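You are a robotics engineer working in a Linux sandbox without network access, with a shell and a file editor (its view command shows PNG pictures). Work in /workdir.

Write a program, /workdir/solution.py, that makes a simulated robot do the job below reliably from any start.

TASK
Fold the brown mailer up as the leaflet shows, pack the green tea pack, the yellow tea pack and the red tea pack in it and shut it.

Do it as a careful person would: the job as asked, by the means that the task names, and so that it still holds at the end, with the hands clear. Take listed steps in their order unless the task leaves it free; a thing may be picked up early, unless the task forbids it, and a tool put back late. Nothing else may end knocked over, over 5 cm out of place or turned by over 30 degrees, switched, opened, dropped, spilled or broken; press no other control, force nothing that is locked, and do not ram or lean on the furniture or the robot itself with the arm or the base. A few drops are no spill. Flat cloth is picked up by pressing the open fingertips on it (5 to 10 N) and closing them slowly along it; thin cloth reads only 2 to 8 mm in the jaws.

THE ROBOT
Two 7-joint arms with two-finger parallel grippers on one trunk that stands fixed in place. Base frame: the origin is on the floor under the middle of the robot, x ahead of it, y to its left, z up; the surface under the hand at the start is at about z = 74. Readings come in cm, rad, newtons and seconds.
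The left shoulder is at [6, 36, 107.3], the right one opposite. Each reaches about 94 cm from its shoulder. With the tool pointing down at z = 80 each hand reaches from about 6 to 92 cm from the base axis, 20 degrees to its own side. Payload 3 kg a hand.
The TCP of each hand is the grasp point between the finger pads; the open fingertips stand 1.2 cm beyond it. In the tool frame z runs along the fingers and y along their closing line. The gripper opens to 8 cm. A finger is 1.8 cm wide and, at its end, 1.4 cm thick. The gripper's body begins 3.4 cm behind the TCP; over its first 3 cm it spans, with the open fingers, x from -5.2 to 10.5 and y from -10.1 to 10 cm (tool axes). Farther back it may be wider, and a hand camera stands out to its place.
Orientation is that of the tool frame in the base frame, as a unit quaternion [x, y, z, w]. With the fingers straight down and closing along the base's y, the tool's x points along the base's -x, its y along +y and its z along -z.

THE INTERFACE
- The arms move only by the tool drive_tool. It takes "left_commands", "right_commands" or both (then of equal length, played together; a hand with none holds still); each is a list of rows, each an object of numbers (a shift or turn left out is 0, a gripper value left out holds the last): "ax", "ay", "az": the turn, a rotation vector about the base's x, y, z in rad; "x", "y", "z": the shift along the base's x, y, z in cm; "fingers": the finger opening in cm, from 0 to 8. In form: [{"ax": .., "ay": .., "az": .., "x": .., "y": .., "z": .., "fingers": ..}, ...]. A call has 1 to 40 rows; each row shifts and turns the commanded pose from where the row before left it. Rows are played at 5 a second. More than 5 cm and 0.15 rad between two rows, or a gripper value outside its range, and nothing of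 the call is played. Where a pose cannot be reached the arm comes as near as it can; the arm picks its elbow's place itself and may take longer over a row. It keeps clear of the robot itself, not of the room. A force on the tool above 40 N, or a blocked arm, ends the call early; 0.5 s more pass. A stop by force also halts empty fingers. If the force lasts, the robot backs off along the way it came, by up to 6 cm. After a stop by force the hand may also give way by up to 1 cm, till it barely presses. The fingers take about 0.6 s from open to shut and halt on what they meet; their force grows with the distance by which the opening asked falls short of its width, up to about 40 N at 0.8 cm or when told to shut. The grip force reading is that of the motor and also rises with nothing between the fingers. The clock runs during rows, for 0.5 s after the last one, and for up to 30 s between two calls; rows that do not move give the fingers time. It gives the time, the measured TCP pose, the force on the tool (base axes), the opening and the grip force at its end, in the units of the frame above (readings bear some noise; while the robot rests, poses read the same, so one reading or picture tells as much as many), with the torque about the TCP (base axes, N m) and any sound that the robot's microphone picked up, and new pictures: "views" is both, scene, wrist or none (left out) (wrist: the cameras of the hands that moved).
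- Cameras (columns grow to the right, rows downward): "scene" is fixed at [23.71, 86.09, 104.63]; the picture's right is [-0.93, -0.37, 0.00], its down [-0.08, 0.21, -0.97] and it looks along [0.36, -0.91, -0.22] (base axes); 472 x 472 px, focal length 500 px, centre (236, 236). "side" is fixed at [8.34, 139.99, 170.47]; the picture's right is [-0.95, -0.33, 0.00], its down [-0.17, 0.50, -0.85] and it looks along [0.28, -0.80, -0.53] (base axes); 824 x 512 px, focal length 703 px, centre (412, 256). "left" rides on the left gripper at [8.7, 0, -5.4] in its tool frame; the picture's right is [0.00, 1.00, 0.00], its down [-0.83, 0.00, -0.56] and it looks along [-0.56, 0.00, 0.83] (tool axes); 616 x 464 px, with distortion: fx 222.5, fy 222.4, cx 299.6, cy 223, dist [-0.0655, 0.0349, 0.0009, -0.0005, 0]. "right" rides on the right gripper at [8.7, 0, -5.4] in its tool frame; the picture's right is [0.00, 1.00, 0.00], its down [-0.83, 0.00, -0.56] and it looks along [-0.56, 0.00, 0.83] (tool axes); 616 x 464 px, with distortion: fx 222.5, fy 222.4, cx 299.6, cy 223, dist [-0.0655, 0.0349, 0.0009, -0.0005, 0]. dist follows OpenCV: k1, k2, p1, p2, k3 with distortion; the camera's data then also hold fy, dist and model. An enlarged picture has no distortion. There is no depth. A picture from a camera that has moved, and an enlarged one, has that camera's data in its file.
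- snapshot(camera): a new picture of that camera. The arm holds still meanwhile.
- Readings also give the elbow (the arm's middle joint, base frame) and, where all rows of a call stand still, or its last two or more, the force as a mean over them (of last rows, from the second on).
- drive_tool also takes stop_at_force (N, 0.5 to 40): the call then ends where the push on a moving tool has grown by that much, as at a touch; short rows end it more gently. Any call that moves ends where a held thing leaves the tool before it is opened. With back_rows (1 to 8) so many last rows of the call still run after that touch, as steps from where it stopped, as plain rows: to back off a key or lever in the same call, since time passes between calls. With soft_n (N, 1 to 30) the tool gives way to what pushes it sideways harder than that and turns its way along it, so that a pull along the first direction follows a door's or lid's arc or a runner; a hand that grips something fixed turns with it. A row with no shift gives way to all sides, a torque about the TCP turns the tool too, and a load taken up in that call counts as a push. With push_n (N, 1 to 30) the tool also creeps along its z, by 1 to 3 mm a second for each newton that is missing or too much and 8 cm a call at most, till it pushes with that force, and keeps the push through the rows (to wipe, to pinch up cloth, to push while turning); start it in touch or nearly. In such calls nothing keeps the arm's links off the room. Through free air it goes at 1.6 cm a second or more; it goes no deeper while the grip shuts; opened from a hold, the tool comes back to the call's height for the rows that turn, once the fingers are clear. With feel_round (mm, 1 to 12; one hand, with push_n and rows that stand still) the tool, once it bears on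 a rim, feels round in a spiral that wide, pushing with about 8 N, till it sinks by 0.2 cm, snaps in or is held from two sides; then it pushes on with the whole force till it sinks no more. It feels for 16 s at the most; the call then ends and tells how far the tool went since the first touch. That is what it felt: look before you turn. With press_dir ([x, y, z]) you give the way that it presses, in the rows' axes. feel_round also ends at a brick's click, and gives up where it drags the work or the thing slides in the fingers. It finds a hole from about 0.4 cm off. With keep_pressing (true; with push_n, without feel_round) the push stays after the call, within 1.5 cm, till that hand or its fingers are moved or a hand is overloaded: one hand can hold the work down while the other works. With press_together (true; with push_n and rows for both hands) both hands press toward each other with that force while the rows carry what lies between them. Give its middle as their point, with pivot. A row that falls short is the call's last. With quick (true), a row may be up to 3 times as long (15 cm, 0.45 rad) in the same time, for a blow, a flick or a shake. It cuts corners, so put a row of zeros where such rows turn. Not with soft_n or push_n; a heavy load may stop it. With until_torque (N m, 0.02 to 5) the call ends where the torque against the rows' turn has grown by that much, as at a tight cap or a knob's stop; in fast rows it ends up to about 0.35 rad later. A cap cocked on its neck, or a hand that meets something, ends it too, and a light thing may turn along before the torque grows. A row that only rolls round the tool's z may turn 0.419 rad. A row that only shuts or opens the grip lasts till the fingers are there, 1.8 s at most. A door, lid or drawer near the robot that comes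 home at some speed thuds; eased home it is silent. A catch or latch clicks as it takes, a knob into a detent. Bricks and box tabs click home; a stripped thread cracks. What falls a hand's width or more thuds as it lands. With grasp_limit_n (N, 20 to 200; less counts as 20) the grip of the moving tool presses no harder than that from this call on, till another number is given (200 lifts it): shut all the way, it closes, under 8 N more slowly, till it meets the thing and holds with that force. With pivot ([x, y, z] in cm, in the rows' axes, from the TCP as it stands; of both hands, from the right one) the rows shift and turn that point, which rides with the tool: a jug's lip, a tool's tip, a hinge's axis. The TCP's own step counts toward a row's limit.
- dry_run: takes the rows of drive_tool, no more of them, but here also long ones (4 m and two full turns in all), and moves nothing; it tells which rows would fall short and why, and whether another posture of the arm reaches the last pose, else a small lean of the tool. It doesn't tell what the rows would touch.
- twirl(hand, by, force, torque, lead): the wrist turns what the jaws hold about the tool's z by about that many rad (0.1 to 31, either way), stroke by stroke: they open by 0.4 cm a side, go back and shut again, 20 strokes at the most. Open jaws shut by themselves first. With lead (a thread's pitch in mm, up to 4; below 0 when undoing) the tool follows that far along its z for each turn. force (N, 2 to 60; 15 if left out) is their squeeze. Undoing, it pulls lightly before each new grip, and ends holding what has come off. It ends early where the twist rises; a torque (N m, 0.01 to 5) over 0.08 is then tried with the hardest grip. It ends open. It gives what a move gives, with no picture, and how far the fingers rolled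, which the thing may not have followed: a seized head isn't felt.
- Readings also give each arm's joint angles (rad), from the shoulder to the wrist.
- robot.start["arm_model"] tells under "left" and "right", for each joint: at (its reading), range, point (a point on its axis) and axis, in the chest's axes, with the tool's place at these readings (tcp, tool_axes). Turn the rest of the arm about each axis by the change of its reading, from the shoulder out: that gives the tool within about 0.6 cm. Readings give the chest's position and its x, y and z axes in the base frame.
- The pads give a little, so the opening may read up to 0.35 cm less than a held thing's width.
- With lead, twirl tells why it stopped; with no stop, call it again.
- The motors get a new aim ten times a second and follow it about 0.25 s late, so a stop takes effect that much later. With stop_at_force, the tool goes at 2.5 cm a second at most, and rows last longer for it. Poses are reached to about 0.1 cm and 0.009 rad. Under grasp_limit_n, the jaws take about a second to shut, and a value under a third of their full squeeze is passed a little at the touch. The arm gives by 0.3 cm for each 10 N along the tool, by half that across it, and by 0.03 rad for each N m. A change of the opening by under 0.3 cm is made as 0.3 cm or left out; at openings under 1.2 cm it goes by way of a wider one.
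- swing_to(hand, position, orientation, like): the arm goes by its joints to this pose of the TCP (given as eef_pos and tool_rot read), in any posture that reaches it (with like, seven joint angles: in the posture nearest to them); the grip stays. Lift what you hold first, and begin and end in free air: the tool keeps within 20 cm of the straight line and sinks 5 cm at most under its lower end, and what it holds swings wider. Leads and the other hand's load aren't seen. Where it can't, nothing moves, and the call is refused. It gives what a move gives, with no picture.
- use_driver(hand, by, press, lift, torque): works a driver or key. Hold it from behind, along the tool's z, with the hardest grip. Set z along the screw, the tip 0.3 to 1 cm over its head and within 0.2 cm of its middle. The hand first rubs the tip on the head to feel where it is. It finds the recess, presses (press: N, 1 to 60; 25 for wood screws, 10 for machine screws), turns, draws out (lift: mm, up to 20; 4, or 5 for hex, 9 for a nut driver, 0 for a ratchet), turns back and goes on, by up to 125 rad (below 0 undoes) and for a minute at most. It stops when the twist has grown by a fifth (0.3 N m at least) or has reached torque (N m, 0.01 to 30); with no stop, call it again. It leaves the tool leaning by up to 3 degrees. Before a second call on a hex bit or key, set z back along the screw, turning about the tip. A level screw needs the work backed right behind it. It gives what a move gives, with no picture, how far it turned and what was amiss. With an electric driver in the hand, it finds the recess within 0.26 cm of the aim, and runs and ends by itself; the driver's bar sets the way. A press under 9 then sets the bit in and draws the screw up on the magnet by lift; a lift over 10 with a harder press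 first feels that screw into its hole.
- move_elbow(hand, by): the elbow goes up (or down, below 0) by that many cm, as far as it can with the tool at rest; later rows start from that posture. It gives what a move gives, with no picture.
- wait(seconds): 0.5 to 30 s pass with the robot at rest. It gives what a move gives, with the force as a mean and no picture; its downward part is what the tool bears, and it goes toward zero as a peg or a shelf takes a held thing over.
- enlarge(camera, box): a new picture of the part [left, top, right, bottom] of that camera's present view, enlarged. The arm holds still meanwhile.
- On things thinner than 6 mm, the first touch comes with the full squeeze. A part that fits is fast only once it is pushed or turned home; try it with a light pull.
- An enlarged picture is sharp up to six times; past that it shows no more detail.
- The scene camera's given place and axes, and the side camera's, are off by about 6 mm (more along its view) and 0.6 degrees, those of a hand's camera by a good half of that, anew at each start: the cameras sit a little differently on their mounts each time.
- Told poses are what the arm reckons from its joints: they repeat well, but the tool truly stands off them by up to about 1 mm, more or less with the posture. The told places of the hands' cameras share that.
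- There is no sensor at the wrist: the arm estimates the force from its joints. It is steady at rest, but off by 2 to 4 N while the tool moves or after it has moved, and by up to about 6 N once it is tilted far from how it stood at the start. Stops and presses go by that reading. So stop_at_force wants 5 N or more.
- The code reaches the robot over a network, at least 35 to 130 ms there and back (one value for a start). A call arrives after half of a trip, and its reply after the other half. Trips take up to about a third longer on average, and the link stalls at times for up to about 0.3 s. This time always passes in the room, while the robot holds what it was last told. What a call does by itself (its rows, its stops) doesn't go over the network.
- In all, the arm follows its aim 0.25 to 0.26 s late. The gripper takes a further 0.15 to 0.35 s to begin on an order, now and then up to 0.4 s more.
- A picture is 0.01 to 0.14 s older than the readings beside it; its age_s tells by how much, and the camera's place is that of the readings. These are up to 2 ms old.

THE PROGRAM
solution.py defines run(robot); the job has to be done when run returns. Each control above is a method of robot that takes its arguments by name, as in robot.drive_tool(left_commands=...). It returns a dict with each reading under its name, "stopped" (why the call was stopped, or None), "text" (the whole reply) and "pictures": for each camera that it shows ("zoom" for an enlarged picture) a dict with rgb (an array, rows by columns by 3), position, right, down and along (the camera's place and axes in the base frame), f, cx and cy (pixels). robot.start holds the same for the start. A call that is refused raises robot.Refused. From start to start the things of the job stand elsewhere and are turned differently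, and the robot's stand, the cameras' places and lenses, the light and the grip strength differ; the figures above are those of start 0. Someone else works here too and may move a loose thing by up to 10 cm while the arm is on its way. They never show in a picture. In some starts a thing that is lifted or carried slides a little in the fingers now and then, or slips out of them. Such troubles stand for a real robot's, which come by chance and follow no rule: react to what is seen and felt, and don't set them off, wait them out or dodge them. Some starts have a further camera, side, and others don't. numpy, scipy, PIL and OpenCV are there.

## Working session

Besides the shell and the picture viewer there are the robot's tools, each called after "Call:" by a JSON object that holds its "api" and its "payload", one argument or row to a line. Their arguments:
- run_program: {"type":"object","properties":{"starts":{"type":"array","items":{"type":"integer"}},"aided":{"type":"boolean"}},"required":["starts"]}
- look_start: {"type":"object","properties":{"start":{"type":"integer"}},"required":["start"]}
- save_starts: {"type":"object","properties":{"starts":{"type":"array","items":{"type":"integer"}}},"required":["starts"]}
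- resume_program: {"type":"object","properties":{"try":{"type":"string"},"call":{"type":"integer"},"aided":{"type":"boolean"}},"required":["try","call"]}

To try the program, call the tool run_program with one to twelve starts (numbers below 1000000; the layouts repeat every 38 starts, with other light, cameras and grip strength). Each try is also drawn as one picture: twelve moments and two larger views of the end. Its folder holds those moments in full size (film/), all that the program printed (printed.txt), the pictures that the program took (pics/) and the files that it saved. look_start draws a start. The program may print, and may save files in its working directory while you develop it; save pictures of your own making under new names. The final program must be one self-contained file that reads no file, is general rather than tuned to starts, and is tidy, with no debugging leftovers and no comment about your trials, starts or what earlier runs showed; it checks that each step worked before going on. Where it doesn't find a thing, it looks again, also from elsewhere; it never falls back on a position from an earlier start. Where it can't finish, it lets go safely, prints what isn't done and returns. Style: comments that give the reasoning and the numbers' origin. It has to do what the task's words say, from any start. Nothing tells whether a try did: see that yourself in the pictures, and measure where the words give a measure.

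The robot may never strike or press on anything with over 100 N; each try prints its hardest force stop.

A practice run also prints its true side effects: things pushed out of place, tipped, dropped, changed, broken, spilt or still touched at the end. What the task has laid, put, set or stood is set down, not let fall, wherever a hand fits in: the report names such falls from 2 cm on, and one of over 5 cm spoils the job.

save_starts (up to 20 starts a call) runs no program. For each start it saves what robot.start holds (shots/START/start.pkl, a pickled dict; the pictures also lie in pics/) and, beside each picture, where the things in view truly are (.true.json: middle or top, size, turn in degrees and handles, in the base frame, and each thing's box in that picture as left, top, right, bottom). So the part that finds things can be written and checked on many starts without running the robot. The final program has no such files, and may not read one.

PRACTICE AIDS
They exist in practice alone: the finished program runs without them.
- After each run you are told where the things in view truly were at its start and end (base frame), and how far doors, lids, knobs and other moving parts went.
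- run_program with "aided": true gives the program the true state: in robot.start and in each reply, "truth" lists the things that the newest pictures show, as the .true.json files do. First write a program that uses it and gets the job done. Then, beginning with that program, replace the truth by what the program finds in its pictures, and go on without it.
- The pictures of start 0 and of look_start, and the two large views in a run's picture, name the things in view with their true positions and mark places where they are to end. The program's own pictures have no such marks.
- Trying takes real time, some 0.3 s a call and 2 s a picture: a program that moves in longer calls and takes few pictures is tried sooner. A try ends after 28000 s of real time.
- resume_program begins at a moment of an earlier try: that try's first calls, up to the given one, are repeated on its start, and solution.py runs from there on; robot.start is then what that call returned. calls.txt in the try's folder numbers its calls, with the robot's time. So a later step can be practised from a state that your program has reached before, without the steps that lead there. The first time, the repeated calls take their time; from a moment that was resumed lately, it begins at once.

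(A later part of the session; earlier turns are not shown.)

```bash
cd /workdir && cat p5.py
```

```text
# ---------------------------------------------------------------- packs

def off_middle(job, p):
    """How far to the mailer's right or left a point is."""
    return job.F.local(p)[0]


def pack_grip(job, hand, F, sizes):
    """Jaws across a pack's narrow side, the fingertips 1.45 cm down it."""
    p = F((0, 0, sizes['z'] - 1.45 + TIP[2]))
    R = max((F.R * tool(s * EY) for s in (-1, 1)),
            key=lambda R: min(40, job.wrist_room(hand, [(p, R)])) - abs(job.winding(hand, p, R)[1]) / 10)
    # Outside the upright reach the wrist leans toward it.
    lean = np.interp(job.reach(hand, p), (NEAREST - 8, NEAREST, REACH - 1, REACH + 10), (-16, 0, 0, 28))
    play = 0.9 if abs(off_middle(job, p)) < SIDE_X else 1.5     # less between the mailer's walls
    return p, turn(np.cross(p - job.shoulder[hand], EZ), lean) * R, sizes['x'] + play


def take_pack(job, colour):
    """Pick a pack up from the table; gives the hand and where that took hold."""
    F, sizes = job.packs[colour]
    hand = min(HANDS, key=lambda h: job.reach(h, F.p))
    for _ in range(4):
        # Look from close above, and again if the pack was not quite where the hand was going.
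        above = raised(pack_grip(job, hand, F, sizes), 6)
        job.hover({hand: raised(above, 6)})
        job.go({hand: [raised(above, 6), above]})
        before = F
        F, sizes = job.find_pack(colour, [job.view(hand)])
        if np.linalg.norm(F.p - before.p) < 1 and abs(wrap(2 * (F.yaw - before.yaw))) < 20:
            break
    grip = pack_grip(job, hand, F, sizes)
    X = off_middle(job, F.p)
    if SIDE_X < abs(X) < 15:    # right by a side wall: from outside, the finger's back pushes the mailer away
        beside = (grip[0] + job.F.R.apply(EX) * (15 * np.sign(X) - X), *grip[1:])
        job.go({hand: [raised(beside, 6), raised(beside, 2.5), raised(grip, 2.5)]}, step=0.6)
    job.go({hand: raised(grip, 2.5)})
    job.go({hand: grip}, step=1, stop_at_force=15)
    job.grip(hand, 0)
    if abs(job.opening(hand) - sizes['x']) > 0.5 or job.view(hand).overlap(F, block(sizes), colour) < 0.3:
        job.grip(hand, job.opening(hand) + 1)
        raise Trouble(f'the {hand} hand has not got the {colour} pack by its middle')
    job.load = (hand, [grip[:2]])
    return hand, grip[:2]


def carry(job, way, step=3.0):
    """Move the pack in hand, keeping its trail for a way back."""
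    hand, trail = job.load
    trail += [w[:2] for w in way]
    job.go({hand: way}, step=step)
    if job.opening(hand) < 2:
        raise Trouble('the pack has slipped out of the fingers')


def lower(job, hand, waypoint):
    """Let the pack down till it stands; it may have slid in the fingers. Gives how high up that was."""
    job.go({hand: raised(waypoint, 1.5)}, step=1)
    job.go({hand: raised(waypoint, -0.3)}, step=0.15, feel=True, stop_at_force=7)
    return job.pose(hand)[0][2] - waypoint[0][2]


def release(job, hand):
    job.grip(hand, job.opening(hand) + 0.36)
    job.load = None
    job.go({hand: raised(job.aim[hand], 2.7)}, step=1)


def in_the_way(job, p):
    """Whether a pack there would be met by the blank as it slides and turns, or by the fingers later."""
    G = work_frame(job)
    X, Y, _ = G.local(p)
    swept = min(to_segment(p, a, b) for a, b in ((job.F(BLANK_MIDDLE), turning_place(job)),
                                                 (turning_place(job), G(BLANK_MIDDLE))))
    return swept < BLANK_RADIUS + 6 or (abs(X) < 36.5 and -8 < Y < 7) or (abs(X) < 18 and Y < 0) \
        or not NEAREST < min(job.reach(h, p) for h in HANDS) < REACH - 1


def set_aside(job, colour):
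    """Put a pack on the nearest free place that is out of the way and within easy reach."""
    near, _, right, left = job.table
    here = job.packs[colour][0].p
    others = [F.p for c, (F, _) in job.packs.items() if c != colour]
    places = sorted(ground(np.arange(near + 8, 80), np.arange(right + 7, left - 6)).reshape(-1, 3),
                    key=lambda p: np.linalg.norm(p - here))
    there = next((p for p in places if p[1] * here[1] > 0 and all(np.linalg.norm(p - o) > 10.5 for o in others)
                  and not any(in_the_way(job, p + 1.5 * d) for d in (EX, -EX, EY, -EY))), None)
    if there is None:
        raise Trouble(f'there is no room to put the {colour} pack aside')
    hand, grip = take_pack(job, colour)
    here = job.packs[colour][0].p       # it may have been moved meanwhile
    down = (grip[0] + there - here, grip[1])
    # As low as it can go, so that a pack that slips does not tumble.
    height = 4.5 if any(to_segment(o, here, there) < 10 for o in others) else 1.5
    carry(job, [raised(grip, height), raised(down, height)])
    lower(job, hand, down)
    release(job, hand)


def in_box(F, X, z, Y=0):
    return F.at((X, Y, z), tool(-EY))


def put_in(job, colour):
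    """Pack from the left to the right.

    The fingers and the side wall leave room for packs only up to 4.2 cm from the middle, so the
    first two are shifted left to make way for the third.
    """
    order = len(job.packed)
    hand, grip = take_pack(job, colour)
    side = 1 if hand == 'right' else -1
    tips = grip[0][2] - TABLE - TIP[2] + 2 * HALF      # the fingertips' height with the pack on the floor
    if abs(off_middle(job, grip[0])) < 17:      # it has slipped before; taking it may have shifted the mailer
        carry(job, [raised(grip, 7.7)])
        job.locate([job.view(hand)])
        way = []
    else:
        # Low over the table and in front of the lid's wing, then up beside the wall and over it.
        carry(job, [raised(grip, 4.5)])
        carry(job, job.flight(hand, in_box(job.F, 27 * side, tips + 4.2, 2.5)))
        job.confirm([other(hand)])
        way = [in_box(job.F, 17 * side, tips + 4.2), in_box(job.F, 15 * side, tips + 7.4)]
    F, X = job.F, (-4.1, 1.8, 4.25)[order]
    carry(job, way + [in_box(F, X, tips + 7.4)])
    high = lower(job, hand, in_box(F, X, tips))
    if high > 1.3:
        raise Trouble(f'something in the mailer is in the way of the {colour} pack')
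    if order == 1:
        job.go({hand: [in_box(F, X, tips + high + 0.3), in_box(F, 0.35, tips + high + 0.3)]}, step=0.4)
        job.go({hand: in_box(F, 0.35, tips + high)}, step=0.2)
    release(job, hand)
    job.packed.append(colour)
    if order == 1:
        job.grip(hand, 0)
        job.go({hand: [in_box(F, 3.9, 4.5), in_box(F, 3.9, 1.9)]}, step=1.5)
        job.go({hand: in_box(F, 1.95, 1.9)}, step=0.25)
        job.go({hand: in_box(F, 2.5, 1.9)})


def is_inside(job, colour):
    """Whether the pack's colour is seen inside the mailer's walls."""
    room = [(ORIGIN, vec(*product((-9, 9), (-5.8, 5.8), (0.3, 4.5))))]
    seen = [(v.mask(colour) * v.render(job.F, room)).sum() for v in job.views]
    return sum(seen) > max(30, 0.8 * sum(v.mask(colour).sum() for v in job.views))


# ---------------------------------------------------------------- the flat blank

# The left front ear stays flat till later, so that the left hand can hold the very end of the front wall.
EARS = ((1, -1), (1, 1), (-1, 1))


def work_frame(job):
    """Where both arms reach all of the mailer: its front toward the robot, turned 15 degrees so that
    the wrists pass each other, the box well on the table and the flat lid short of the leaflet."""
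    near, far, _, _ = job.table
    return Frame.flat(min(max(51, near + 6.5), far - 30), 0, -105)


def turning_place(job):
    """Where the blank's middle is while it turns: little of it over the table's edge, none at the leaflet."""
    near, far, _, _ = job.table
    return vec(min(max(55, near + 14), far - BLANK_RADIUS - 1), -1, TABLE)


class Flap:
    """Waypoints for the back of a finger at the free edge of a flap that lies flat."""

    def __init__(self, F, crease, side, length, camera=-1, opening=0):
        self.F, self.crease, self.out = F, vec(*crease, 0), side * EX
        self.length, self.camera, self.opening = length, camera * EY, opening

    def at(self, r, z, lean=-2):
        """The fingertip's outer edge r from the crease and z over the table, the wrist leaning outward."""
        edge = (self.opening / 2 + FINGER) * np.sign(tool(self.camera).apply(EY) @ -self.out)
        return self.F.at(self.crease + r * self.out + z * EZ, tool(self.camera, lean, self.out),
                         TIP + edge * EY, self.opening)

    def under(self, angle, r, lean, crease=(0, HALF)):
        """That edge against the underside of the flap as it stands at this angle."""
        return self.at(crease[0] + r * cosd(angle) + HALF * sind(angle),
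                       crease[1] + r * sind(angle) - HALF * cosd(angle), lean)

    def ready(self):
        return self.at(self.length + 0.7, 1)

    def raise_edge(self, job, hand, first, height):
        """No finger gets under flat card, but one that presses on its cut edge takes it up by friction.

        At first only the fingertip's corner bears on that 3 mm edge, and it soon slips. So a stroke to
        the height first and gently back leaves the edge standing up, where the flat of the finger meets it.
        """
        def stroke(heights, lead, squeeze):
            way = [self.at(np.sqrt(self.length ** 2 - (z + lead) ** 2) - squeeze - 0.06 * z, z) for z in heights]
            job.go({hand: way[0]}, step=0.12)
            job.go({hand: way})

        clear = self.length + 0.7
        job.go({hand: self.at(clear, -0.1)}, step=0.12, rest=2)
        self.crease[2] += job.pose(hand)[0][2] - self.at(0, 0)[0][2] - 0.03    # the table as this arm feels it
        job.go({hand: [self.at(clear, 0.1), self.at(clear - 0.1, 0)]})
        # 0.25 cm inside the edge's arc presses with some 5 N; from there on the blank gives way.
        stroke([*steps(0, first, 0.4), *steps(first, 1.4, 0.4)], 0, 0.25)
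        job.go({hand: [self.at(clear, 1.4), self.at(clear, 0.12)]}, step=0.4)
        stroke(steps(0.12, height, 0.4), 0.5, 0.45)


def room_for(job, hand, way):
    """The least margin, in cm or the like, to the arm's reach, its wrist's stops and the leaflet."""
    far = job.table[1]
    # The leaflet leans back, so only the fingers count in full.
    outermost = max(max(w[0][0] + 6, w[0][0] + 11 * w[1].apply(EX)[0] - 2, w[0][0] + 10 * abs(w[1].apply(EY)[0]))
                    for w in way)
    return min(min(REACH + 2 - job.reach(hand, w[0]) for w in way), job.wrist_room(hand, way) / 4 - 1,
               min(job.reach(hand, w[0]) - 30 for w in way), far + 2 - outermost)


def plan_ear(job, ears):
    """The ear to fold, with the hand for it and the other's hold on the blank, that leaves most room."""
    plans = []
    for (sx, sy), hand, camera, X, hold_camera in product(ears, HANDS, (-1, 1), (11.6, 16), (-1, 1)):
        flap = Flap(job.F, (sx * EAR_X, sy * 8.3), sx, EAR_LENGTH, camera)
        way = [flap.ready(), flap.under(158, 4.3, 10)]
        hold = job.F.at((-sx * X, 0, 0.02), tool(hold_camera * EY), TIP, 8)
        # Seen from above, each hand has to keep about 14 cm off the line of the other arm.
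        apart = min(min(to_segment(w[0], job.shoulder[other(hand)], hold[0]),
                        to_segment(hold[0], job.shoulder[hand], w[0])) for w in way)
        crossed = (hold[0] - way[1][0])[1] * (1 if hand == 'left' else -1) > 6
        room = min(room_for(job, hand, way), room_for(job, other(hand), [hold]), apart - 14, 4) - 10 * crossed
        key = (sx, sy, hand, camera)    # what has not worked once makes way for the next best
        plans.append((room - 0.1 * (camera + hold_camera) - 0.02 * X - 1.5 * job.tried[key], key, flap, way, hold))
    for _, key, flap, way, hold in sorted(plans, key=lambda plan: -plan[0])[:16]:
        if job.reachable({key[2]: way, other(key[2]): [hold]}):
            job.tried[key] += 1
            return key[:2], key[2], flap, hold
    raise Trouble('no hand can get at an ear')


def fold_ear(job, ears):
    """Bend one of these ears over to 158 degrees, from which it springs back to stand upright."""
    ear, hand, flap, hold = plan_ear(job, ears)
    holder = other(hand)
    job.approach({holder: raised(hold, 0.9), hand: flap.ready()})
    job.go({holder: hold}, step=0.1, rest=2)    # 0.3 cm into the card: some 10 N
    flap.raise_edge(job, hand, 1.9, 3.2)
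    job.go({hand: [flap.under(a, np.interp(a, (45, 90), (4.8, 4.3)), np.interp(a, (45, 70), (2, 10)))
                   for a in steps(45, 158, 6)]})
    job.wait(4)
    job.go({hand: [flap.under(a, 4.3, 10) for a in steps(158, 78, 10)] + [flap.at(2.5, 8, 10)]})
    job.angles['ear', *ear] = 90


def ear_grip(F, ear, lean=0, wall=0, back=0, opening=None, camera=-1):
    """Jaws on a standing ear whose wall is at this angle; the wrist leans toward the wall's free edge."""
    sx, sy = ear
    return wall_frame(F, sy, wall).at((sx * EAR_X, sy * (WALL_Y + 2.6), HALF + 4.1),
                                      tool(camera * EY, lean, sy * EY), (0, 0, 0.3 + back), opening)


def take_ear(job, hand, F, ear, lean=0, wall=0, camera=-1):
    job.go({hand: ear_grip(F, ear, lean, wall, camera=camera)}, step=1.5)
    job.pinch(hand, 'ear')


def leave_ear(job, hand, F, ear, lean=0, wall=0, camera=-1):
    job.grip(hand, 4)
    job.go({hand: ear_grip(F, ear, lean, wall, back=4, camera=camera)}, step=1.5)


def slide_blank(job, ears):
    """Pull the blank by a standing ear to the turning place, turn it and bring it to the work place.

    If no wrist can go all the way, it goes as far as one can.
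    """
    F, G = job.F, work_frame(job)
    rest = wrap(G.yaw - F.yaw)
    plans = []
    for by in [rest] + [rest - np.sign(rest) * 360] * int(abs(rest) > 120):
        stops = [(*F(BLANK_MIDDLE)[:2], F.yaw / 3), (*G(BLANK_MIDDLE)[:2], (F.yaw + by) / 3)]
        if abs(by) > 20:
            stops[1:1] = [(*turning_place(job)[:2], stop[2]) for stop in stops]
        frames = [F] + [Frame(vec(x, y, TABLE) - turn(EZ, 3 * a).apply(BLANK_MIDDLE), turn(EZ, 3 * a))
                        for x, y, a in path(*stops, size=1.5)]
        for ear, hand, camera in product(ears, HANDS, (-1, 1)):
            way = [ear_grip(frame, ear, camera=camera) for frame in frames]
            n = next(n for n in range(len(way), -1, -2) if n < 2 or room_for(job, hand, way[:n]) > 0)
            if n > 1:
                left = abs(wrap(frames[n - 1].yaw - G.yaw)) + 3 * np.linalg.norm(frames[n - 1].p - G.p)
                plans.append((min(room_for(job, hand, way[:n]), 6) - left - abs(by) / 100 - 8 * job.tried[ear, hand],
                              ear, hand, camera, way[:n], frames[n - 1]))
    if not plans:
        raise Trouble('no hand can slide the blank')
    _, ear, hand, camera, way, end = max(plans, key=lambda plan: plan[0])
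    job.tried[ear, hand] += 1
    idle = home(other(hand))[0]
    job.go({other(hand): (idle + 22 * np.sign(idle[1]) * EY, None)}, step=4.8)     # the way may cross the middle
    job.approach({hand: ear_grip(F, ear, back=3.5, opening=5, camera=camera)})
    take_ear(job, hand, F, ear, camera=camera)
    job.go({hand: way}, rest=2)
    job.F = end
    job.tried.clear()
    leave_ear(job, hand, end, ear, camera=camera)


def lay_out(job):
    """The next step toward the blank lying at the work place with these ears standing; False if none is left."""
    standing = [ear for ear in EARS if job.measure(('ear', *ear), range(0, 125, 5)) > 65]
    job.angles.update({('ear', *ear): 90 for ear in standing})
    job.locate(job.views)
    for colour in PACKS:
        job.search(partial(job.find_pack, colour), job.views)
    G = work_frame(job)
    placed = np.linalg.norm(job.F.p - G.p) < 2 and abs(wrap(job.F.yaw - G.yaw)) < 3
    blocking = [c for c in PACKS if in_the_way(job, job.packs[c][0].p)]
    if blocking:
        set_aside(job, max(blocking, key=lambda c: abs(job.packs[c][0].p[1])))
    elif standing and not placed:
        slide_blank(job, standing)
    elif len(standing) < len(EARS):
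        fold_ear(job, [ear for ear in EARS if ear not in standing])
    else:
        return False
    return True
```

```bash
cd /workdir && cat p6.py
```

```text
# ---------------------------------------------------------------- walls

def wall_grip(F, angle, up=2.0, opening=None):
    """The left hand's jaws on the left end of the front wall, their pads this far up from its crease."""
    return wall_frame(F, -1, angle).at((-8.85, -WALL_Y - up, HALF), turn(EX, 90) * tool(-EX), (0, 0, 0.3), opening)


def raise_walls(job):
    """Stand the front and the back wall up, and leave both in the left hand's keeping.

    Neither can be overbent far enough to stand alone. The right hand raises each by its ear; the
    left one pinches the front wall so deep that the end of its body lies on the back wall's ear.
    """
    F, front, back = job.F, (1, -1), (1, 1)
    # Both wrists will lean toward the robot. With the elbows up they would pass through the
    # straight position, where two joints have to spin against each other.
    job.settle('left', ELBOW_OUT)
    job.settle('right', ELBOW_IN)
    rest = job.angles.get(('wall', -1), 0)
    job.approach({'right': ear_grip(F, front, 22, rest, back=3.5, opening=5)})
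    take_ear(job, 'right', F, front, 22, rest)
    job.angles['wall', -1] = 65
    job.go({'right': [ear_grip(F, front, 22, a) for a in steps(rest, 66, 5)]})
    job.hover({'left': wall_grip(F, 65, 9, 2)})
    job.go({'left': wall_grip(F, 65, 9)})
    job.go({'left': wall_grip(F, 65)}, step=1)
    job.pinch('left', 'front wall')
    leave_ear(job, 'right', F, front, 22, 66)
    job.lift(['right'], 14)
    job.go({'left': [wall_grip(F, a) for a in steps(65, 83, 4)]})
    job.angles['wall', -1] = 83

    # The wrist cannot follow the back wall all the way in one grip. Held at 58 degrees it rests at 30.
    rest = job.angles.get(('wall', 1), 0)
    ready = ear_grip(F, back, 38 if rest < 25 else 68, rest, back=3.5, opening=5)
    job.hover({'right': ready})
    job.go({'right': ready})
    job.angles['wall', 1] = 90
    if rest < 25:
        take_ear(job, 'right', F, back, 38, rest)
        job.go({'right': [ear_grip(F, back, 38, a) for a in steps(rest, 58, 5)]})
        job.wait(4)
        rest = 30
        job.go({'right': [ear_grip(F, back, 38, a) for a in steps(58, rest, 5)]})
        job.grip('right', 2.5)
    take_ear(job, 'right', F, back, 68, rest)
    job.go({'right': [ear_grip(F, back, 68, a) for a in steps(rest, 92, 4)]})

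    job.go({'left': wall_grip(F, 94)}, swing=0.05, rest=2)
    job.angles['wall', -1] = 92
    leave_ear(job, 'right', F, back, 68, 92)


def roll_side(job, side):
    """Take a side's strip up by its end and roll it over the ears, till the jaws are astride it."""
    hand, F = hand_at(side), job.F
    flap = Flap(F, (side * SIDE_X, -0.5), side, SIDE_LENGTH, opening=6)
    job.hover({hand: flap.ready()})
    job.views = [job.view(hand)]
    if job.measure(('wall', 1), range(0, 95, 10)) < 75:
        raise Trouble('the back wall does not stand')
    for _ in range(5):
        job.go({hand: [raised(flap.ready(), 8), flap.ready()]})
        flap.raise_edge(job, hand, 5.5, 3.6)
        # The strip bends at all three creases at once; the wrist leans out to keep its body off the end.
        job.go({hand: [flap.under(a, np.interp(a, (20, 45), (11.5, 10.7)), np.interp(a, (20, 40, 70, 90), (-2, 22, 22, 12)))
                       for a in steps(20, 88, 4)]}, step=1)
        view = job.view(hand)
        where_it_lay = F([(side * X, Y, 0) for X in range(17, 22) for Y in range(-5, 6)])
        if np.nanmean(view.sample(view.mask('brown'), view.project(where_it_lay), np.nan)) < 0.4:
            break
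    else:
        raise Trouble(f'the strip on the {hand} does not come up')
    # The outer wall now lies against the ears, and the inner one turns about their top edge.
    job.go({hand: [flap.under(a, 4.4, np.interp(a, (90, 150), (12, 0)), (-0.5, 5.95))
                   for a in steps(90, 180, 8)]}, step=1)
    job.go({hand: [F.at((side * X, -0.5, z), tool(-EY)) for X, z in ((9.23, 4.5), (9.49, 3.2), (9.49, 2.6))]}, step=0.5)


def lock_side(job, side):
    """Squeeze the rolled side together and press it down, till its two tabs click into the floor's slots."""
    hand = hand_at(side)

    def press(z, outward=0, opening=None):
        """The gripper's body meets the top strip at 1.65 and presses 26 N harder for each cm more,
        which bends the arm backward."""
        point = (side * (9.45 + outward), -0.5 - 0.17 * max(0, 1.65 - z), z)
        job.go({hand: job.F.at(point, tool(-EY), TIP, opening)}, step=0.12, rest=2, feel=True)

    job.clicks = 0
    press(2.1)
    for outward, depth in ((0.75, 0.6), (0.65, 0.35), (0.95, 0.35), (0.5, 0.15)) * 2:
        # The three plies are 1 cm thick; this squeeze drags the tabs over the floor to their slots.
        job.grip(hand, 0.7)
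        if job.opening(hand) > 1.15:    # they stick, so take their weight off the floor
            press(2.6)
        press(0.9)
        # The outer finger's friction takes most of that push, so the inner one now holds the wall alone.
        job.grip(hand, 1.6)
        press(2.1)
        press(2.1, outward)
        press(depth, outward)
        if job.angles['wall', -1] > 90:     # the top strip may have landed on it
            job.go({'left': wall_grip(job.F, 89)}, swing=0.008, feel=True)
            job.angles['wall', -1] = 90
        press(2.1)
        job.resync(hand)
        if job.clicks > 1:
            break
    if not job.clicks:
        raise Trouble(f'the tabs on the {hand} have not clicked home')
    job.grip(hand, 6)
    job.angles.update({(name, side): 90 for name in ('outer', 'top', 'inner')})


def change_hands(job):
    """The right side keeps both walls up; the right hand takes the box so that the left is free."""
    def hold(back=0, opening=None):
        return job.F.at((7.2, -WALL_Y, 3.9), tool(EX, 10), (0, 0, back), opening)

    job.hover({'right': hold(5, 3)})
    job.go({'right': hold(5)})
    job.go({'right': hold()}, step=1)
    job.pinch('right', 'front wall')
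    if job.holds_card('left'):
        job.grip('left', 3)
    job.angles['wall', -1] = 90


def turn_ear_in(job):
    """Sweep the left front ear round with one finger of the open jaws, again to spring back from 156 degrees."""
    def behind(angle, off=0):
        along, outward = vec(-cosd(angle), sind(angle), 0), vec(-sind(angle), -cosd(angle), 0)
        off += HALF + abs(outward) @ (FINGER / 2, 0.9, 0)       # the fingertip is 1.8 cm wide
        finger = vec(-EAR_X, -WALL_Y, 2.5) + 3.8 * along + off * outward
        return job.F.at(finger - (3 + FINGER / 2) * EX, tool(-EY), TIP, 6)

    job.hover({'left': behind(0, 1.5)})
    job.go({'left': [raised(behind(0, 1.5), 6), behind(0, 1.5)]}, step=2)
    job.go({'left': [behind(a) for a in steps(0, 156, 8)]})
    job.wait(4)
    job.go({'left': [behind(a) for a in steps(156, 70, 10)]})
    job.angles['ear', -1, -1] = 90


def fold_next(job):
    """The next step toward the open box; False once it stands."""
    if ('inner', 1) in job.angles:
        job.look()
    else:
        walls = [wall for wall in (('wall', -1), ('wall', 1)) if wall in job.angles]
        job.look(walls)
        if all(job.angles[wall] < 10 for wall in walls) and lay_out(job):
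            return True
        raise_walls(job)
        roll_side(job, 1)
        lock_side(job, 1)
    change_hands(job)
    if ('ear', -1, -1) not in job.angles:
        turn_ear_in(job)
    roll_side(job, -1)
    lock_side(job, -1)
    job.grip('right', 3)
    return False


def pack_next(job):
    """Put the next pack in; False if all are in."""
    job.face()
    job.locate(job.views, ['lid'])
    inside = [c for c in PACKS if is_inside(job, c)]
    # A pack that has fallen in is taken up and laid down properly, if the fingers can get at it.
    job.packed = [c for c in inside if c in job.packed or job.tried[c] > 1]
    colour = next((c for c in PACKS if c not in job.packed), None)
    if colour is None:
        return False
    if colour in inside:
        job.tried[colour] += 1
        job.hover({'right': in_box(job.F, 0, 9)})
        job.find_pack(colour, [job.view('right')])
        job.park()
    else:
        job.search(partial(job.find_pack, colour), [job.view(h) for h in HANDS])
    put_in(job, colour)
    return True


# ---------------------------------------------------------------- lid

def lid_frame(F, lid):
    """The upright lid tipped forward by this angle."""
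    return F.about(LID_HINGE, EX, lid)


def tuck_frame(F, lid, tuck):
    return lid_frame(F, lid).about(LID_HINGE + LID_LENGTH * EZ, EX, tuck)


def on_lid(lid, r):
    """The point of the lid's outer face r short of the ridge between lid and tuck."""
    return lid_frame(ORIGIN, lid)(LID_HINGE + (0, HALF, LID_LENGTH - r))


def on_tuck(lid, tuck, r, off=HALF):
    """The point of the tuck's outer face r beyond that ridge."""
    return tuck_frame(ORIGIN, lid, tuck)(LID_HINGE + (0, off, LID_LENGTH + r))


def tuck_grip(F, side, lid=0, tuck=0, back=0, opening=None):
    """Jaws on the tuck's end, toward this side of the box and the camera toward the other."""
    return tuck_frame(F, lid, tuck).at(LID_HINGE + (4 * side, 0, LID_LENGTH + 3.9), tool(-side * EX), (0, 0, back), opening)


def take_tuck(job, side):
    hand = hand_at(-side)
    job.approach({hand: tuck_grip(job.F, side, back=4, opening=6)})
    job.go({hand: tuck_grip(job.F, side)}, step=1.5)
    job.pinch(hand, 'tuck')
    return hand


def fold_wing(job, side):
    """Sweep a wing round with a level hand and squeeze it against the lid: from 158 degrees it
    springs back to 92 and so passes between the wall and the packs. The other hand holds the lid meanwhile."""
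    hand, F, gap = hand_at(side), job.F, 3.4

    def pad(x, y, opening=None):
        """The tip of the front finger's pad x outward and y back from the wing's crease."""
        return F.at(LID_HINGE + (side * (WING_X + x), y + gap / 2, 6.3), tool(-side * EX, 85, side * EX), TIP, opening)

    def behind(angle, r):
        """The front finger's back against the wing at this angle."""
        return pad(r * cosd(angle) + HALF * sind(angle), FINGER - r * sind(angle) + HALF * cosd(angle))

    holder = take_tuck(job, side)
    job.go({holder: tuck_grip(F, side, back=-0.1)})     # a little weight on the box, or it slides
    job.fly({hand: pad(14, 3, gap)})
    job.go({hand: pad(3.9, 2.3)})
    job.go({hand: [behind(a, np.interp(a, (0, 40), (3.9, 4.3))) for a in steps(0, 90, 7)]}, step=1)
    job.go({hand: [pad(-1.4, -2.8), pad(-2.9, -2.15)]}, step=0.6)
    job.grip(hand, 1.6)
    job.wait(4)
    job.grip(hand, gap)
    job.go({hand: [pad(-1.4, -2.8), pad(1.5, -2.95)]}, step=0.6)
    job.go({hand: pad(14, -1)})
    job.fly({hand: home(hand)})
    job.grip(holder, 6)
    job.angles['wing', side] = 92


def start_tuck(job):
    """Bend the tuck as far as a pinching wrist can: from 50 degrees it springs back to 25."""
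    hand = take_tuck(job, -1)
    pressed = Frame(job.F.p - 0.35 * EZ, job.F.R)       # about 12 N down keep the light box from sliding
    job.go({hand: [tuck_grip(pressed, -1, 0, a) for a in steps(0, 50, 5)]})
    job.wait(3)
    job.go({hand: [tuck_grip(pressed, -1, 0, a) for a in steps(50, 28, 5)]})
    job.grip(hand, 5)
    job.go({hand: tuck_grip(job.F, -1, 0, 28, back=5)})
    job.angles['tuck'] = 25


def crease_tuck(job):
    """Press the tuck on to 98 degrees under the gripper's body; it rests at 55.

    A push from straight above runs down the upright lid and so cannot shift the box.
    """
    def roof(lid, tuck, lean, up=0):
        """The body on the tuck, the shut fingers half a centimetre in front of its end."""
        card = [on_tuck(lid, tuck, r, off) for r in np.linspace(0, TUCK_LENGTH, 27) for off in (HALF, -HALF)]
        leaning = turn(EX, lean)
        _, y, z = leaning.inv().apply(card + [on_lid(lid, 0)]).T
        tips = z.max() - PALM + up
        # The fingers' backs thicken toward the body.
        front = (y - np.interp(z - tips, (0, 1.5, 4.25), (FINGER, 1.43, 2.48))).min() - 0.5 - 0.4 * up
        return job.F.at(leaning.apply((0, front, tips)), leaning * tool(-EX), TIP, 0)

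    job.approach({'left': roof(2, 25, 0, 2.5)})
    job.go({'left': roof(2, 25, 0, 0.3)}, step=0.6)
    job.go({'left': [roof(*x) for x in path((2, 25, 0), (4, 60, 0), (4, 98, 12))]}, step=0.8)
    job.wait(3)
    job.go({'left': [roof(*x) for x in path((4, 98, 12), (3, 50, 0), size=8)]})
    job.angles['tuck'] = 55


def shut_lid(job):
    """Take the ridge between open jaws and carry the tuck inside the front wall.

    The tuck's end clears that wall only from 102 degrees on, and its spring against the wall is what
    keeps the lid shut, so it is bent to 110 and no more. The front fingertip bends it while the lid
    is still steep and the push goes downward; then the rear one takes over the lid.
    """
    F, gap, rear = job.F, 6.5, 6.6

    def jaws(point, lean, y, opening=None):
        """The point between the fingertips y behind their middle, on this point of the mailer."""
        leaning = turn(EX, lean)
        return F.at(point - y * leaning.apply(EY), leaning * tool(EX), TIP, opening)

    def astride(lid, front):
        """The tuck's angle and the hand's lean with both fingertips touching."""
        tuck = brentq(lambda t: np.linalg.norm(on_lid(lid, rear) - on_tuck(lid, t, front)) - gap, 60, 150)
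        _, y, z = on_lid(lid, rear) - on_tuck(lid, tuck, front)
        return tuck, np.degrees(np.arctan2(z, y))

    lid, tuck = job.angles['lid'], job.angles['tuck']
    bent, lean = astride(30, 3.7)
    job.approach({'right': jaws(on_tuck(lid, tuck, 3.7, 2.5), lean, -gap / 2, gap)})
    job.go({'right': jaws(on_tuck(lid, tuck, 3.7), lean, -gap / 2)}, step=0.5)
    job.go({'right': [jaws(on_tuck(*x, 3.7), lean, -gap / 2)
                     for x in path((lid, tuck), (max(lid, 10), 85), (30, bent))]}, step=0.8)
    # Letting the front fingertip creep up the tuck keeps the rear one loaded, and the box pressed down.
    job.go({'right': [jaws(on_lid(a, rear), astride(a, front)[1], gap / 2)
                     for a, front in path((30, 3.7), (45, 3.2), (60, 2.8), (73, 2.4), size=2)]}, step=0.8)
    lean = astride(73, 2.4)[1]
    job.go({'right': jaws(on_lid(74, rear), lean, 4, 8)}, step=0.25, rest=3)
    job.go({'right': [jaws(on_lid(a, rear), lean * (90 - a) / 16, 4) for a in steps(74, 93, 2)]})
    job.wait(5)
    job.lift(['right'], 14)
    job.angles.update(lid=90, tuck=90)


def press_lid(job):
    """Push a lid home that stands ajar with its tuck inside."""
    way = [job.F.at(on_lid(a, 2.5), tool(-EY), TIP, 0) for a in steps(job.angles['lid'] - 10, 92, 2)]
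    job.approach({'right': way[0]})
    job.go({'right': way})
    job.wait(5)
    job.angles['lid'] = 90


def close_next(job):
    """The next step toward the shut mailer; False once it is shut."""
    job.face()
    # Only its tuck keeps a lid beyond 60 degrees. There it adds too little to the outline for a fit
    # of the edges, so the areas have to tell.
    if job.angles.get('tuck', 0) >= 42 and job.measure('lid', range(0, 96, 3)) > 60:
        job.angles['tuck'] = 90
        job.locate(job.views)
        if job.measure('lid', range(60, 96, 2)) > 82:
            return False
        press_lid(job)
        return True
    job.locate(job.views, ['lid'])
    flat = [side for side in (1, -1) if job.measure(('wing', side), range(0, 125, 4)) < 80]
    tuck = job.measure('tuck', range(0, 95, 3))
    if flat:
        fold_wing(job, flat[0])
    elif tuck < 15:
        start_tuck(job)
    elif tuck < 42:
        crease_tuck(job)
    else:
        shut_lid(job)
    return True


# ---------------------------------------------------------------- the job

def put_back(job):
    """Take a pack that is still in the jaws back the way it came, and set it down."""
    if job.load and job.opening(job.load[0]) > 2:
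        hand, trail = job.load
        job.go({hand: trail[max(nearest(trail, job.aim[hand][0]), 1):0:-1]})
        lower(job, hand, trail[0])
        release(job, hand)
    job.load = None


def withdraw(job):
    """Draw the hands back along their fingers. One that pinches the mailer goes last and opens wide,
    since the friction of a wall that springs against a finger would lift it."""
    for hand in sorted(HANDS, key=job.holds_card):
        if job.holds_card(hand):
            job.grip(hand, 8)
        p, R = job.aim[hand]
        if p[2] < TABLE + job.ceiling():
            job.go({hand: (p - 6 * R.apply(EZ), None)}, step=1.5)


def let_go(job):
    """Free both hands without dropping or dragging anything, and take them home."""
    for step in (put_back, withdraw, Job.park):
        for _ in range(2):
            with suppress(Trouble):
                step(job)
                break


def persist(job, step):
    """Repeat a step till it says that nothing is left; after trouble it starts from a new look."""
    troubles = 0
    for _ in range(30):
        try:
            if not step(job):
                return
        except Trouble as trouble:
            troubles += 1
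            if troubles > 6:
                raise
            print(f'Trying again, as {trouble}.')
            let_go(job)
    raise Trouble('it does not come out as it should')


STAGES = (('finding the blank', Job.survey), ('folding the box', fold_next),
          ('packing the tea', pack_next), ('shutting the lid', close_next))


def run(robot):
    job = Job(robot)
    for i, (_, step) in enumerate(STAGES):
        try:
            persist(job, step)
        except Exception as trouble:    # whatever it was, the hands have to come free
            let_go(job)
            print(f'Stopped, as {trouble}. Not done:', ', '.join(name for name, _ in STAGES[i:]))
            return
    print('The mailer is folded, packed and shut.')
```

```bash
cd /workdir && for i in 1 2 3 4 5 6; do diff old/c14/p$i.py p$i.py; done; cat dev.py; cat e_drop.py
```

```text
102a103,107
>     def overlap(self, F, panels, colour):
>         """What the model and the colour have in common, as a share of all that either covers."""
>         both = self.render(F, panels) * self.free, self.mask(colour)
>         return np.minimum(*both).sum() / max(1, np.maximum(*both).sum())
> 
11c11
<         self.packed = []        # the colours that are in the mailer
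---
>         self.packed = []        # the colours that have been laid in the mailer
2a3,7
> def off_middle(job, p):
>     """How far to the mailer's right or left a point is."""
>     return job.F.local(p)[0]
> 
> 
10c15,16
<     return p, turn(np.cross(p - job.shoulder[hand], EZ), lean) * R, sizes['x'] + 1.5
---
>     play = 0.9 if abs(off_middle(job, p)) < SIDE_X else 1.5     # less between the mailer's walls
>     return p, turn(np.cross(p - job.shoulder[hand], EZ), lean) * R, sizes['x'] + play
20,21c26,27
<         job.fly({hand: raised(above, 6)})
<         job.go({hand: above})
---
>         job.hover({hand: raised(above, 6)})
>         job.go({hand: [raised(above, 6), above]})
26a33,36
>     X = off_middle(job, F.p)
>     if SIDE_X < abs(X) < 15:    # right by a side wall: from outside, the finger's back pushes the mailer away
>         beside = (grip[0] + job.F.R.apply(EX) * (15 * np.sign(X) - X), *grip[1:])
>         job.go({hand: [raised(beside, 6), raised(beside, 2.5), raised(grip, 2.5)]}, step=0.6)
30,32c40,42
<     if abs(job.opening(hand) - sizes['x']) > 0.5:
<         job.grip(hand, 8)
<         raise Trouble(f'the {hand} hand has not got the {colour} pack')
---
>     if abs(job.opening(hand) - sizes['x']) > 0.5 or job.view(hand).overlap(F, block(sizes), colour) < 0.3:
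>         job.grip(hand, job.opening(hand) + 1)
>         raise Trouble(f'the {hand} hand has not got the {colour} pack by its middle')
80a91
>     here = job.packs[colour][0].p       # it may have been moved meanwhile
101c112
<     F, side = job.F, 1 if hand == 'right' else -1
---
>     side = 1 if hand == 'right' else -1
103,108c114,125
<     carry(job, [raised(grip, 4.5)])
<     # Low over the table and in front of the lid's wing, then up beside the wall and over it.
<     carry(job, job.flight(hand, in_box(F, 27 * side, tips + 4.2, 2.5)))
<     job.confirm([other(hand)])
<     X = (-4.1, 1.8, 4.25)[order]
<     carry(job, [in_box(F, 17 * side, tips + 4.2), in_box(F, 15 * side, tips + 7.4), in_box(F, X, tips + 7.4)])
---
>     if abs(off_middle(job, grip[0])) < 17:      # it has slipped before; taking it may have shifted the mailer
>         carry(job, [raised(grip, 7.7)])
>         job.locate([job.view(hand)])
>         way = []
>     else:
>         # Low over the table and in front of the lid's wing, then up beside the wall and over it.
>         carry(job, [raised(grip, 4.5)])
>         carry(job, job.flight(hand, in_box(job.F, 27 * side, tips + 4.2, 2.5)))
>         job.confirm([other(hand)])
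>         way = [in_box(job.F, 17 * side, tips + 4.2), in_box(job.F, 15 * side, tips + 7.4)]
>     F, X = job.F, (-4.1, 1.8, 4.25)[order]
>     carry(job, way + [in_box(F, X, tips + 7.4)])
115a133
>     job.packed.append(colour)
123c141
< def is_packed(job, colour):
---
> def is_inside(job, colour):
171,176c171,185
<     job.packed = [c for c in PACKS if is_packed(job, c)]
<     waiting = [c for c in PACKS if c not in job.packed]
<     if waiting:
<         job.search(partial(job.find_pack, waiting[0]), [job.view(h) for h in HANDS])
<         put_in(job, waiting[0])
<     return bool(waiting)
---
>     inside = [c for c in PACKS if is_inside(job, c)]
>     # A pack that has fallen in is taken up and laid down properly, if the fingers can get at it.
>     job.packed = [c for c in inside if c in job.packed or job.tried[c] > 1]
>     colour = next((c for c in PACKS if c not in job.packed), None)
>     if colour is None:
>         return False
>     if colour in inside:
>         job.tried[colour] += 1
>         job.hover({'right': in_box(job.F, 0, 9)})
>         job.find_pack(colour, [job.view('right')])
>         job.park()
>     else:
>         job.search(partial(job.find_pack, colour), [job.view(h) for h in HANDS])
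>     put_in(job, colour)
>     return True
import pickle
np.set_printoptions(precision=2,suppress=True,legacy='1.25')
def note(*a):
    with open('notes.txt','a') as f: print(*a,file=f)
def short(name): return ''.join(w[0] for w in name.split()[2:]).upper()
Q=[]; E=[]; fit0=fit; edges0=View.edges
def fit(*a,**k): r=fit0(*a,**k); Q.append(r[2]); return r
def edges1(*a): r=edges0(*a); E.append(r); del E[:-4]; return r
View.edges=edges1
ov0=View.overlap
def ov1(v,F,panels,c):
    r=ov0(v,F,panels,c); note(JOB[0].n,'iou %.2f'%r,*['%.2f'%ov0(v,Frame(F((0,d,0)),F.R),panels,c) for d in (-2,-1,1,2)]); return r
View.overlap=ov1; JOB=[]
class Dev(Job):
    def __init__(s,robot):
        s.n=0; s.T={}; s.stage=0; JOB.append(s)
        if STATE: robot.start.update({k:v for k,v in MODEL.items() if k not in robot.start})
        super().__init__(robot); s.upd(robot.start)
        if STATE:
            s.n=N0; s.stage,F,s.angles,s.table,cams,s.packed=STATE; s.F=Frame.flat(*F)
            for c,(m,t) in zip(s.cameras.values(),cams): c.mount=vec(*m); c.table_tone=vec(*t)
    def dump(s):
        if s.F and s.table:
            with open('states.txt','a') as f: print(s.n,(s.stage,(*map(float,s.F.p[:2]),float(s.F.yaw)),{k:float(v) for k,v in s.angles.items()},tuple(map(float,s.table)),[(c.mount.tolist(),c.table_tone.tolist()) for c in s.cameras.values()],s.packed),file=f)
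    def upd(s,r):
        tr=r.get('truth')
        if isinstance(tr,dict): tr=tr.get('things',tr)
        for t in tr or []:
            o=s.T.get(t['name']); s.T[t['name']]=dict(t,n=s.n)
            if o and ('pack' in t['name'] or t['name']=='brown mailer') and np.linalg.norm(np.subtract(o['centre'],t['centre']))>1: note(s.n,'moved',t['name'],o['centre'],t['centre'],t['yaw'],t.get('tilt'))
    def call(s,name,**k):
        s.n+=1; r=super().call(name,**k); s.upd(r); s.dump()
        with open('log.txt','a') as f: f.write('#### %d %s\n%s\n'%(s.n,name,r['text']))
        for l in r['text'].split('\n'):
            if l.startswith(('heard','stopped')) or 'out of reach' in l: note(s.n,'~',l[:150])
        return r
    def resync(s,h):
        d=s.pose(h)[0]-s.aim[h][0]
        if np.linalg.norm(d)>.2: note(s.n,'drift',h[0],d)
        super().resync(h)
    def hinges(s): return ' '.join('%s=%.0f'%(short(n),t['now']) for n,t in sorted(s.T.items()) if 'now' in t and t['n']>=s.n-1 and abs(t['now'])>1.5)
    def ang(s,tag,hands=HANDS):
        for h in hands: s.call('snapshot',camera=h)
        note(s.n,tag,s.hinges(),s.off(),*[vec(*s.reading[h+'_wrist_force']).round() for h in HANDS])
    def off(s):
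        m=s.T.get('brown mailer'); return 'off %s %.1f'%(s.F.local(vec(*m['centre']))[:2],wrap(m['yaw']-s.F.yaw)) if m else ''
    def locate(s,views,loose=(),cameras=(),**k):
        Q.clear()
        try: super().locate(views,loose,cameras,**k)
        finally:
            if s.F: note(s.n,'locate q%.2f'%(Q[-1] if cameras else max(Q)),s.F.p[:2],'%.1f'%s.F.yaw,s.off(),*['%s=%.0f'%(k,s.angles.get(k,0)) for k in loose],s.hinges(),*[c.mount*[1,1,1,57,57,57] for c in cameras])
    def measure(s,crease,choices):
        a=super().measure(crease,choices)
        if a: note(s.n,'measure',crease,a)
        return a
    def confirm(s,hands):
        E.clear()
        try: super().confirm(hands)
        finally: note(s.n,'confirm %.2f'%(sum(len(e[0]) for e in E)/max(1,sum(e[-1] for e in E))))
    def find_pack(s,c,views):
        Q.clear(); F,sz=super().find_pack(c,views); t=s.T.get(c+' tea pack')
        note(s.n,'pack',c,F.p[:2],'q%.2f'%max(Q),s.packs[c][1]['z'],*(('off',F.local(vec(*t['centre']))[:2],'%.0f'%(wrap(2*(t['yaw']-F.yaw))/2)) if t else ())); return F,sz
def traced(f):
    def g(job,*a,**k):
        note(job.n,'>>',f.__name__,*a); r=f(job,*a,**k)
        if f.__name__=='lock_side':
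            job.call('snapshot',camera=hand_at(a[0])); note(job.n,'top%.0f'%job.T.get('brown mailer %s wall top'%hand_at(a[0]),{}).get('now',-1),'bw%.0f'%job.T.get('brown mailer back wall',{}).get('now',-1))
        return r
    return g
for name in 'set_aside put_in fold_ear slide_blank raise_walls roll_side lock_side change_hands turn_ear_in fold_wing start_tuck crease_tuck shut_lid let_go'.split(): globals()[name]=traced(globals()[name])
UPTO=9
def run(robot):
    job=Dev(robot)
    for i,(what,step) in enumerate(STAGES[:UPTO]):
        if i<job.stage: continue
        job.stage=i; job.dump(); note(job.n,'== stage',i,job.table)
        try: persist(job,step)
        except Trouble as e: let_go(job); print('STOP',job.n,what,e); return
    print('done',job.n)
def tab(job,side,tag):
    h=hand_at(side); job.call('snapshot',camera=h); T=job.T; g=lambda k:T.get('brown mailer %s %s'%(h,k),{}).get('now',np.nan)
    o,t,i=g('outer wall'),g('wall top'),g('inner wall'); p,R=job.pose(h); F=job.F
    print('%s o%.1f t%.1f i%.1f tab %.2f %.2f e%.0f/%.0f w%.0f/%.0f'%(tag,o,t,i,9.83+5.8*cosd(o)+.68*cosd(o+t)+5.79*cosd(o+t+i),.15+5.8*sind(o)+.68*sind(o+t)+5.79*sind(o+t+i),g('front ear'),g('back ear'),*[T.get('brown mailer %s wall'%k,{}).get('now',np.nan) for k in('front','back')]),
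          F.local(p+R.apply(TIP)),F.R.inv().apply(job.reading[h+'_wrist_force']).round(),job.clicks or '')
# lets each pack go once at a chosen X on its way in, to practise the reaction
DROPS=X0_
carry0=carry
def carry(job,way,step=3.0):
    c=PACKS[len(job.packed)]
    if c in DROPS and len(way)==3 and job.stage==2:
        X0=DROPS.pop(c); hand=job.load[0]; X,_,z=job.F.local(way[-1][0])-TIP
        job.go({hand:way[:2]+[in_box(job.F,X0,z),(*way[-1][:2],5.5)]},feel=True); job.grip(hand,0); job.call('snapshot',camera=hand)
        t=job.T[c+' tea pack']; note(job.n,'DROP',c,job.F.local(vec(*t['centre'])),t['yaw'],t.get('tilt'))
        raise Trouble('dropped')
    carry0(job,way,step)
UPTO=3
```

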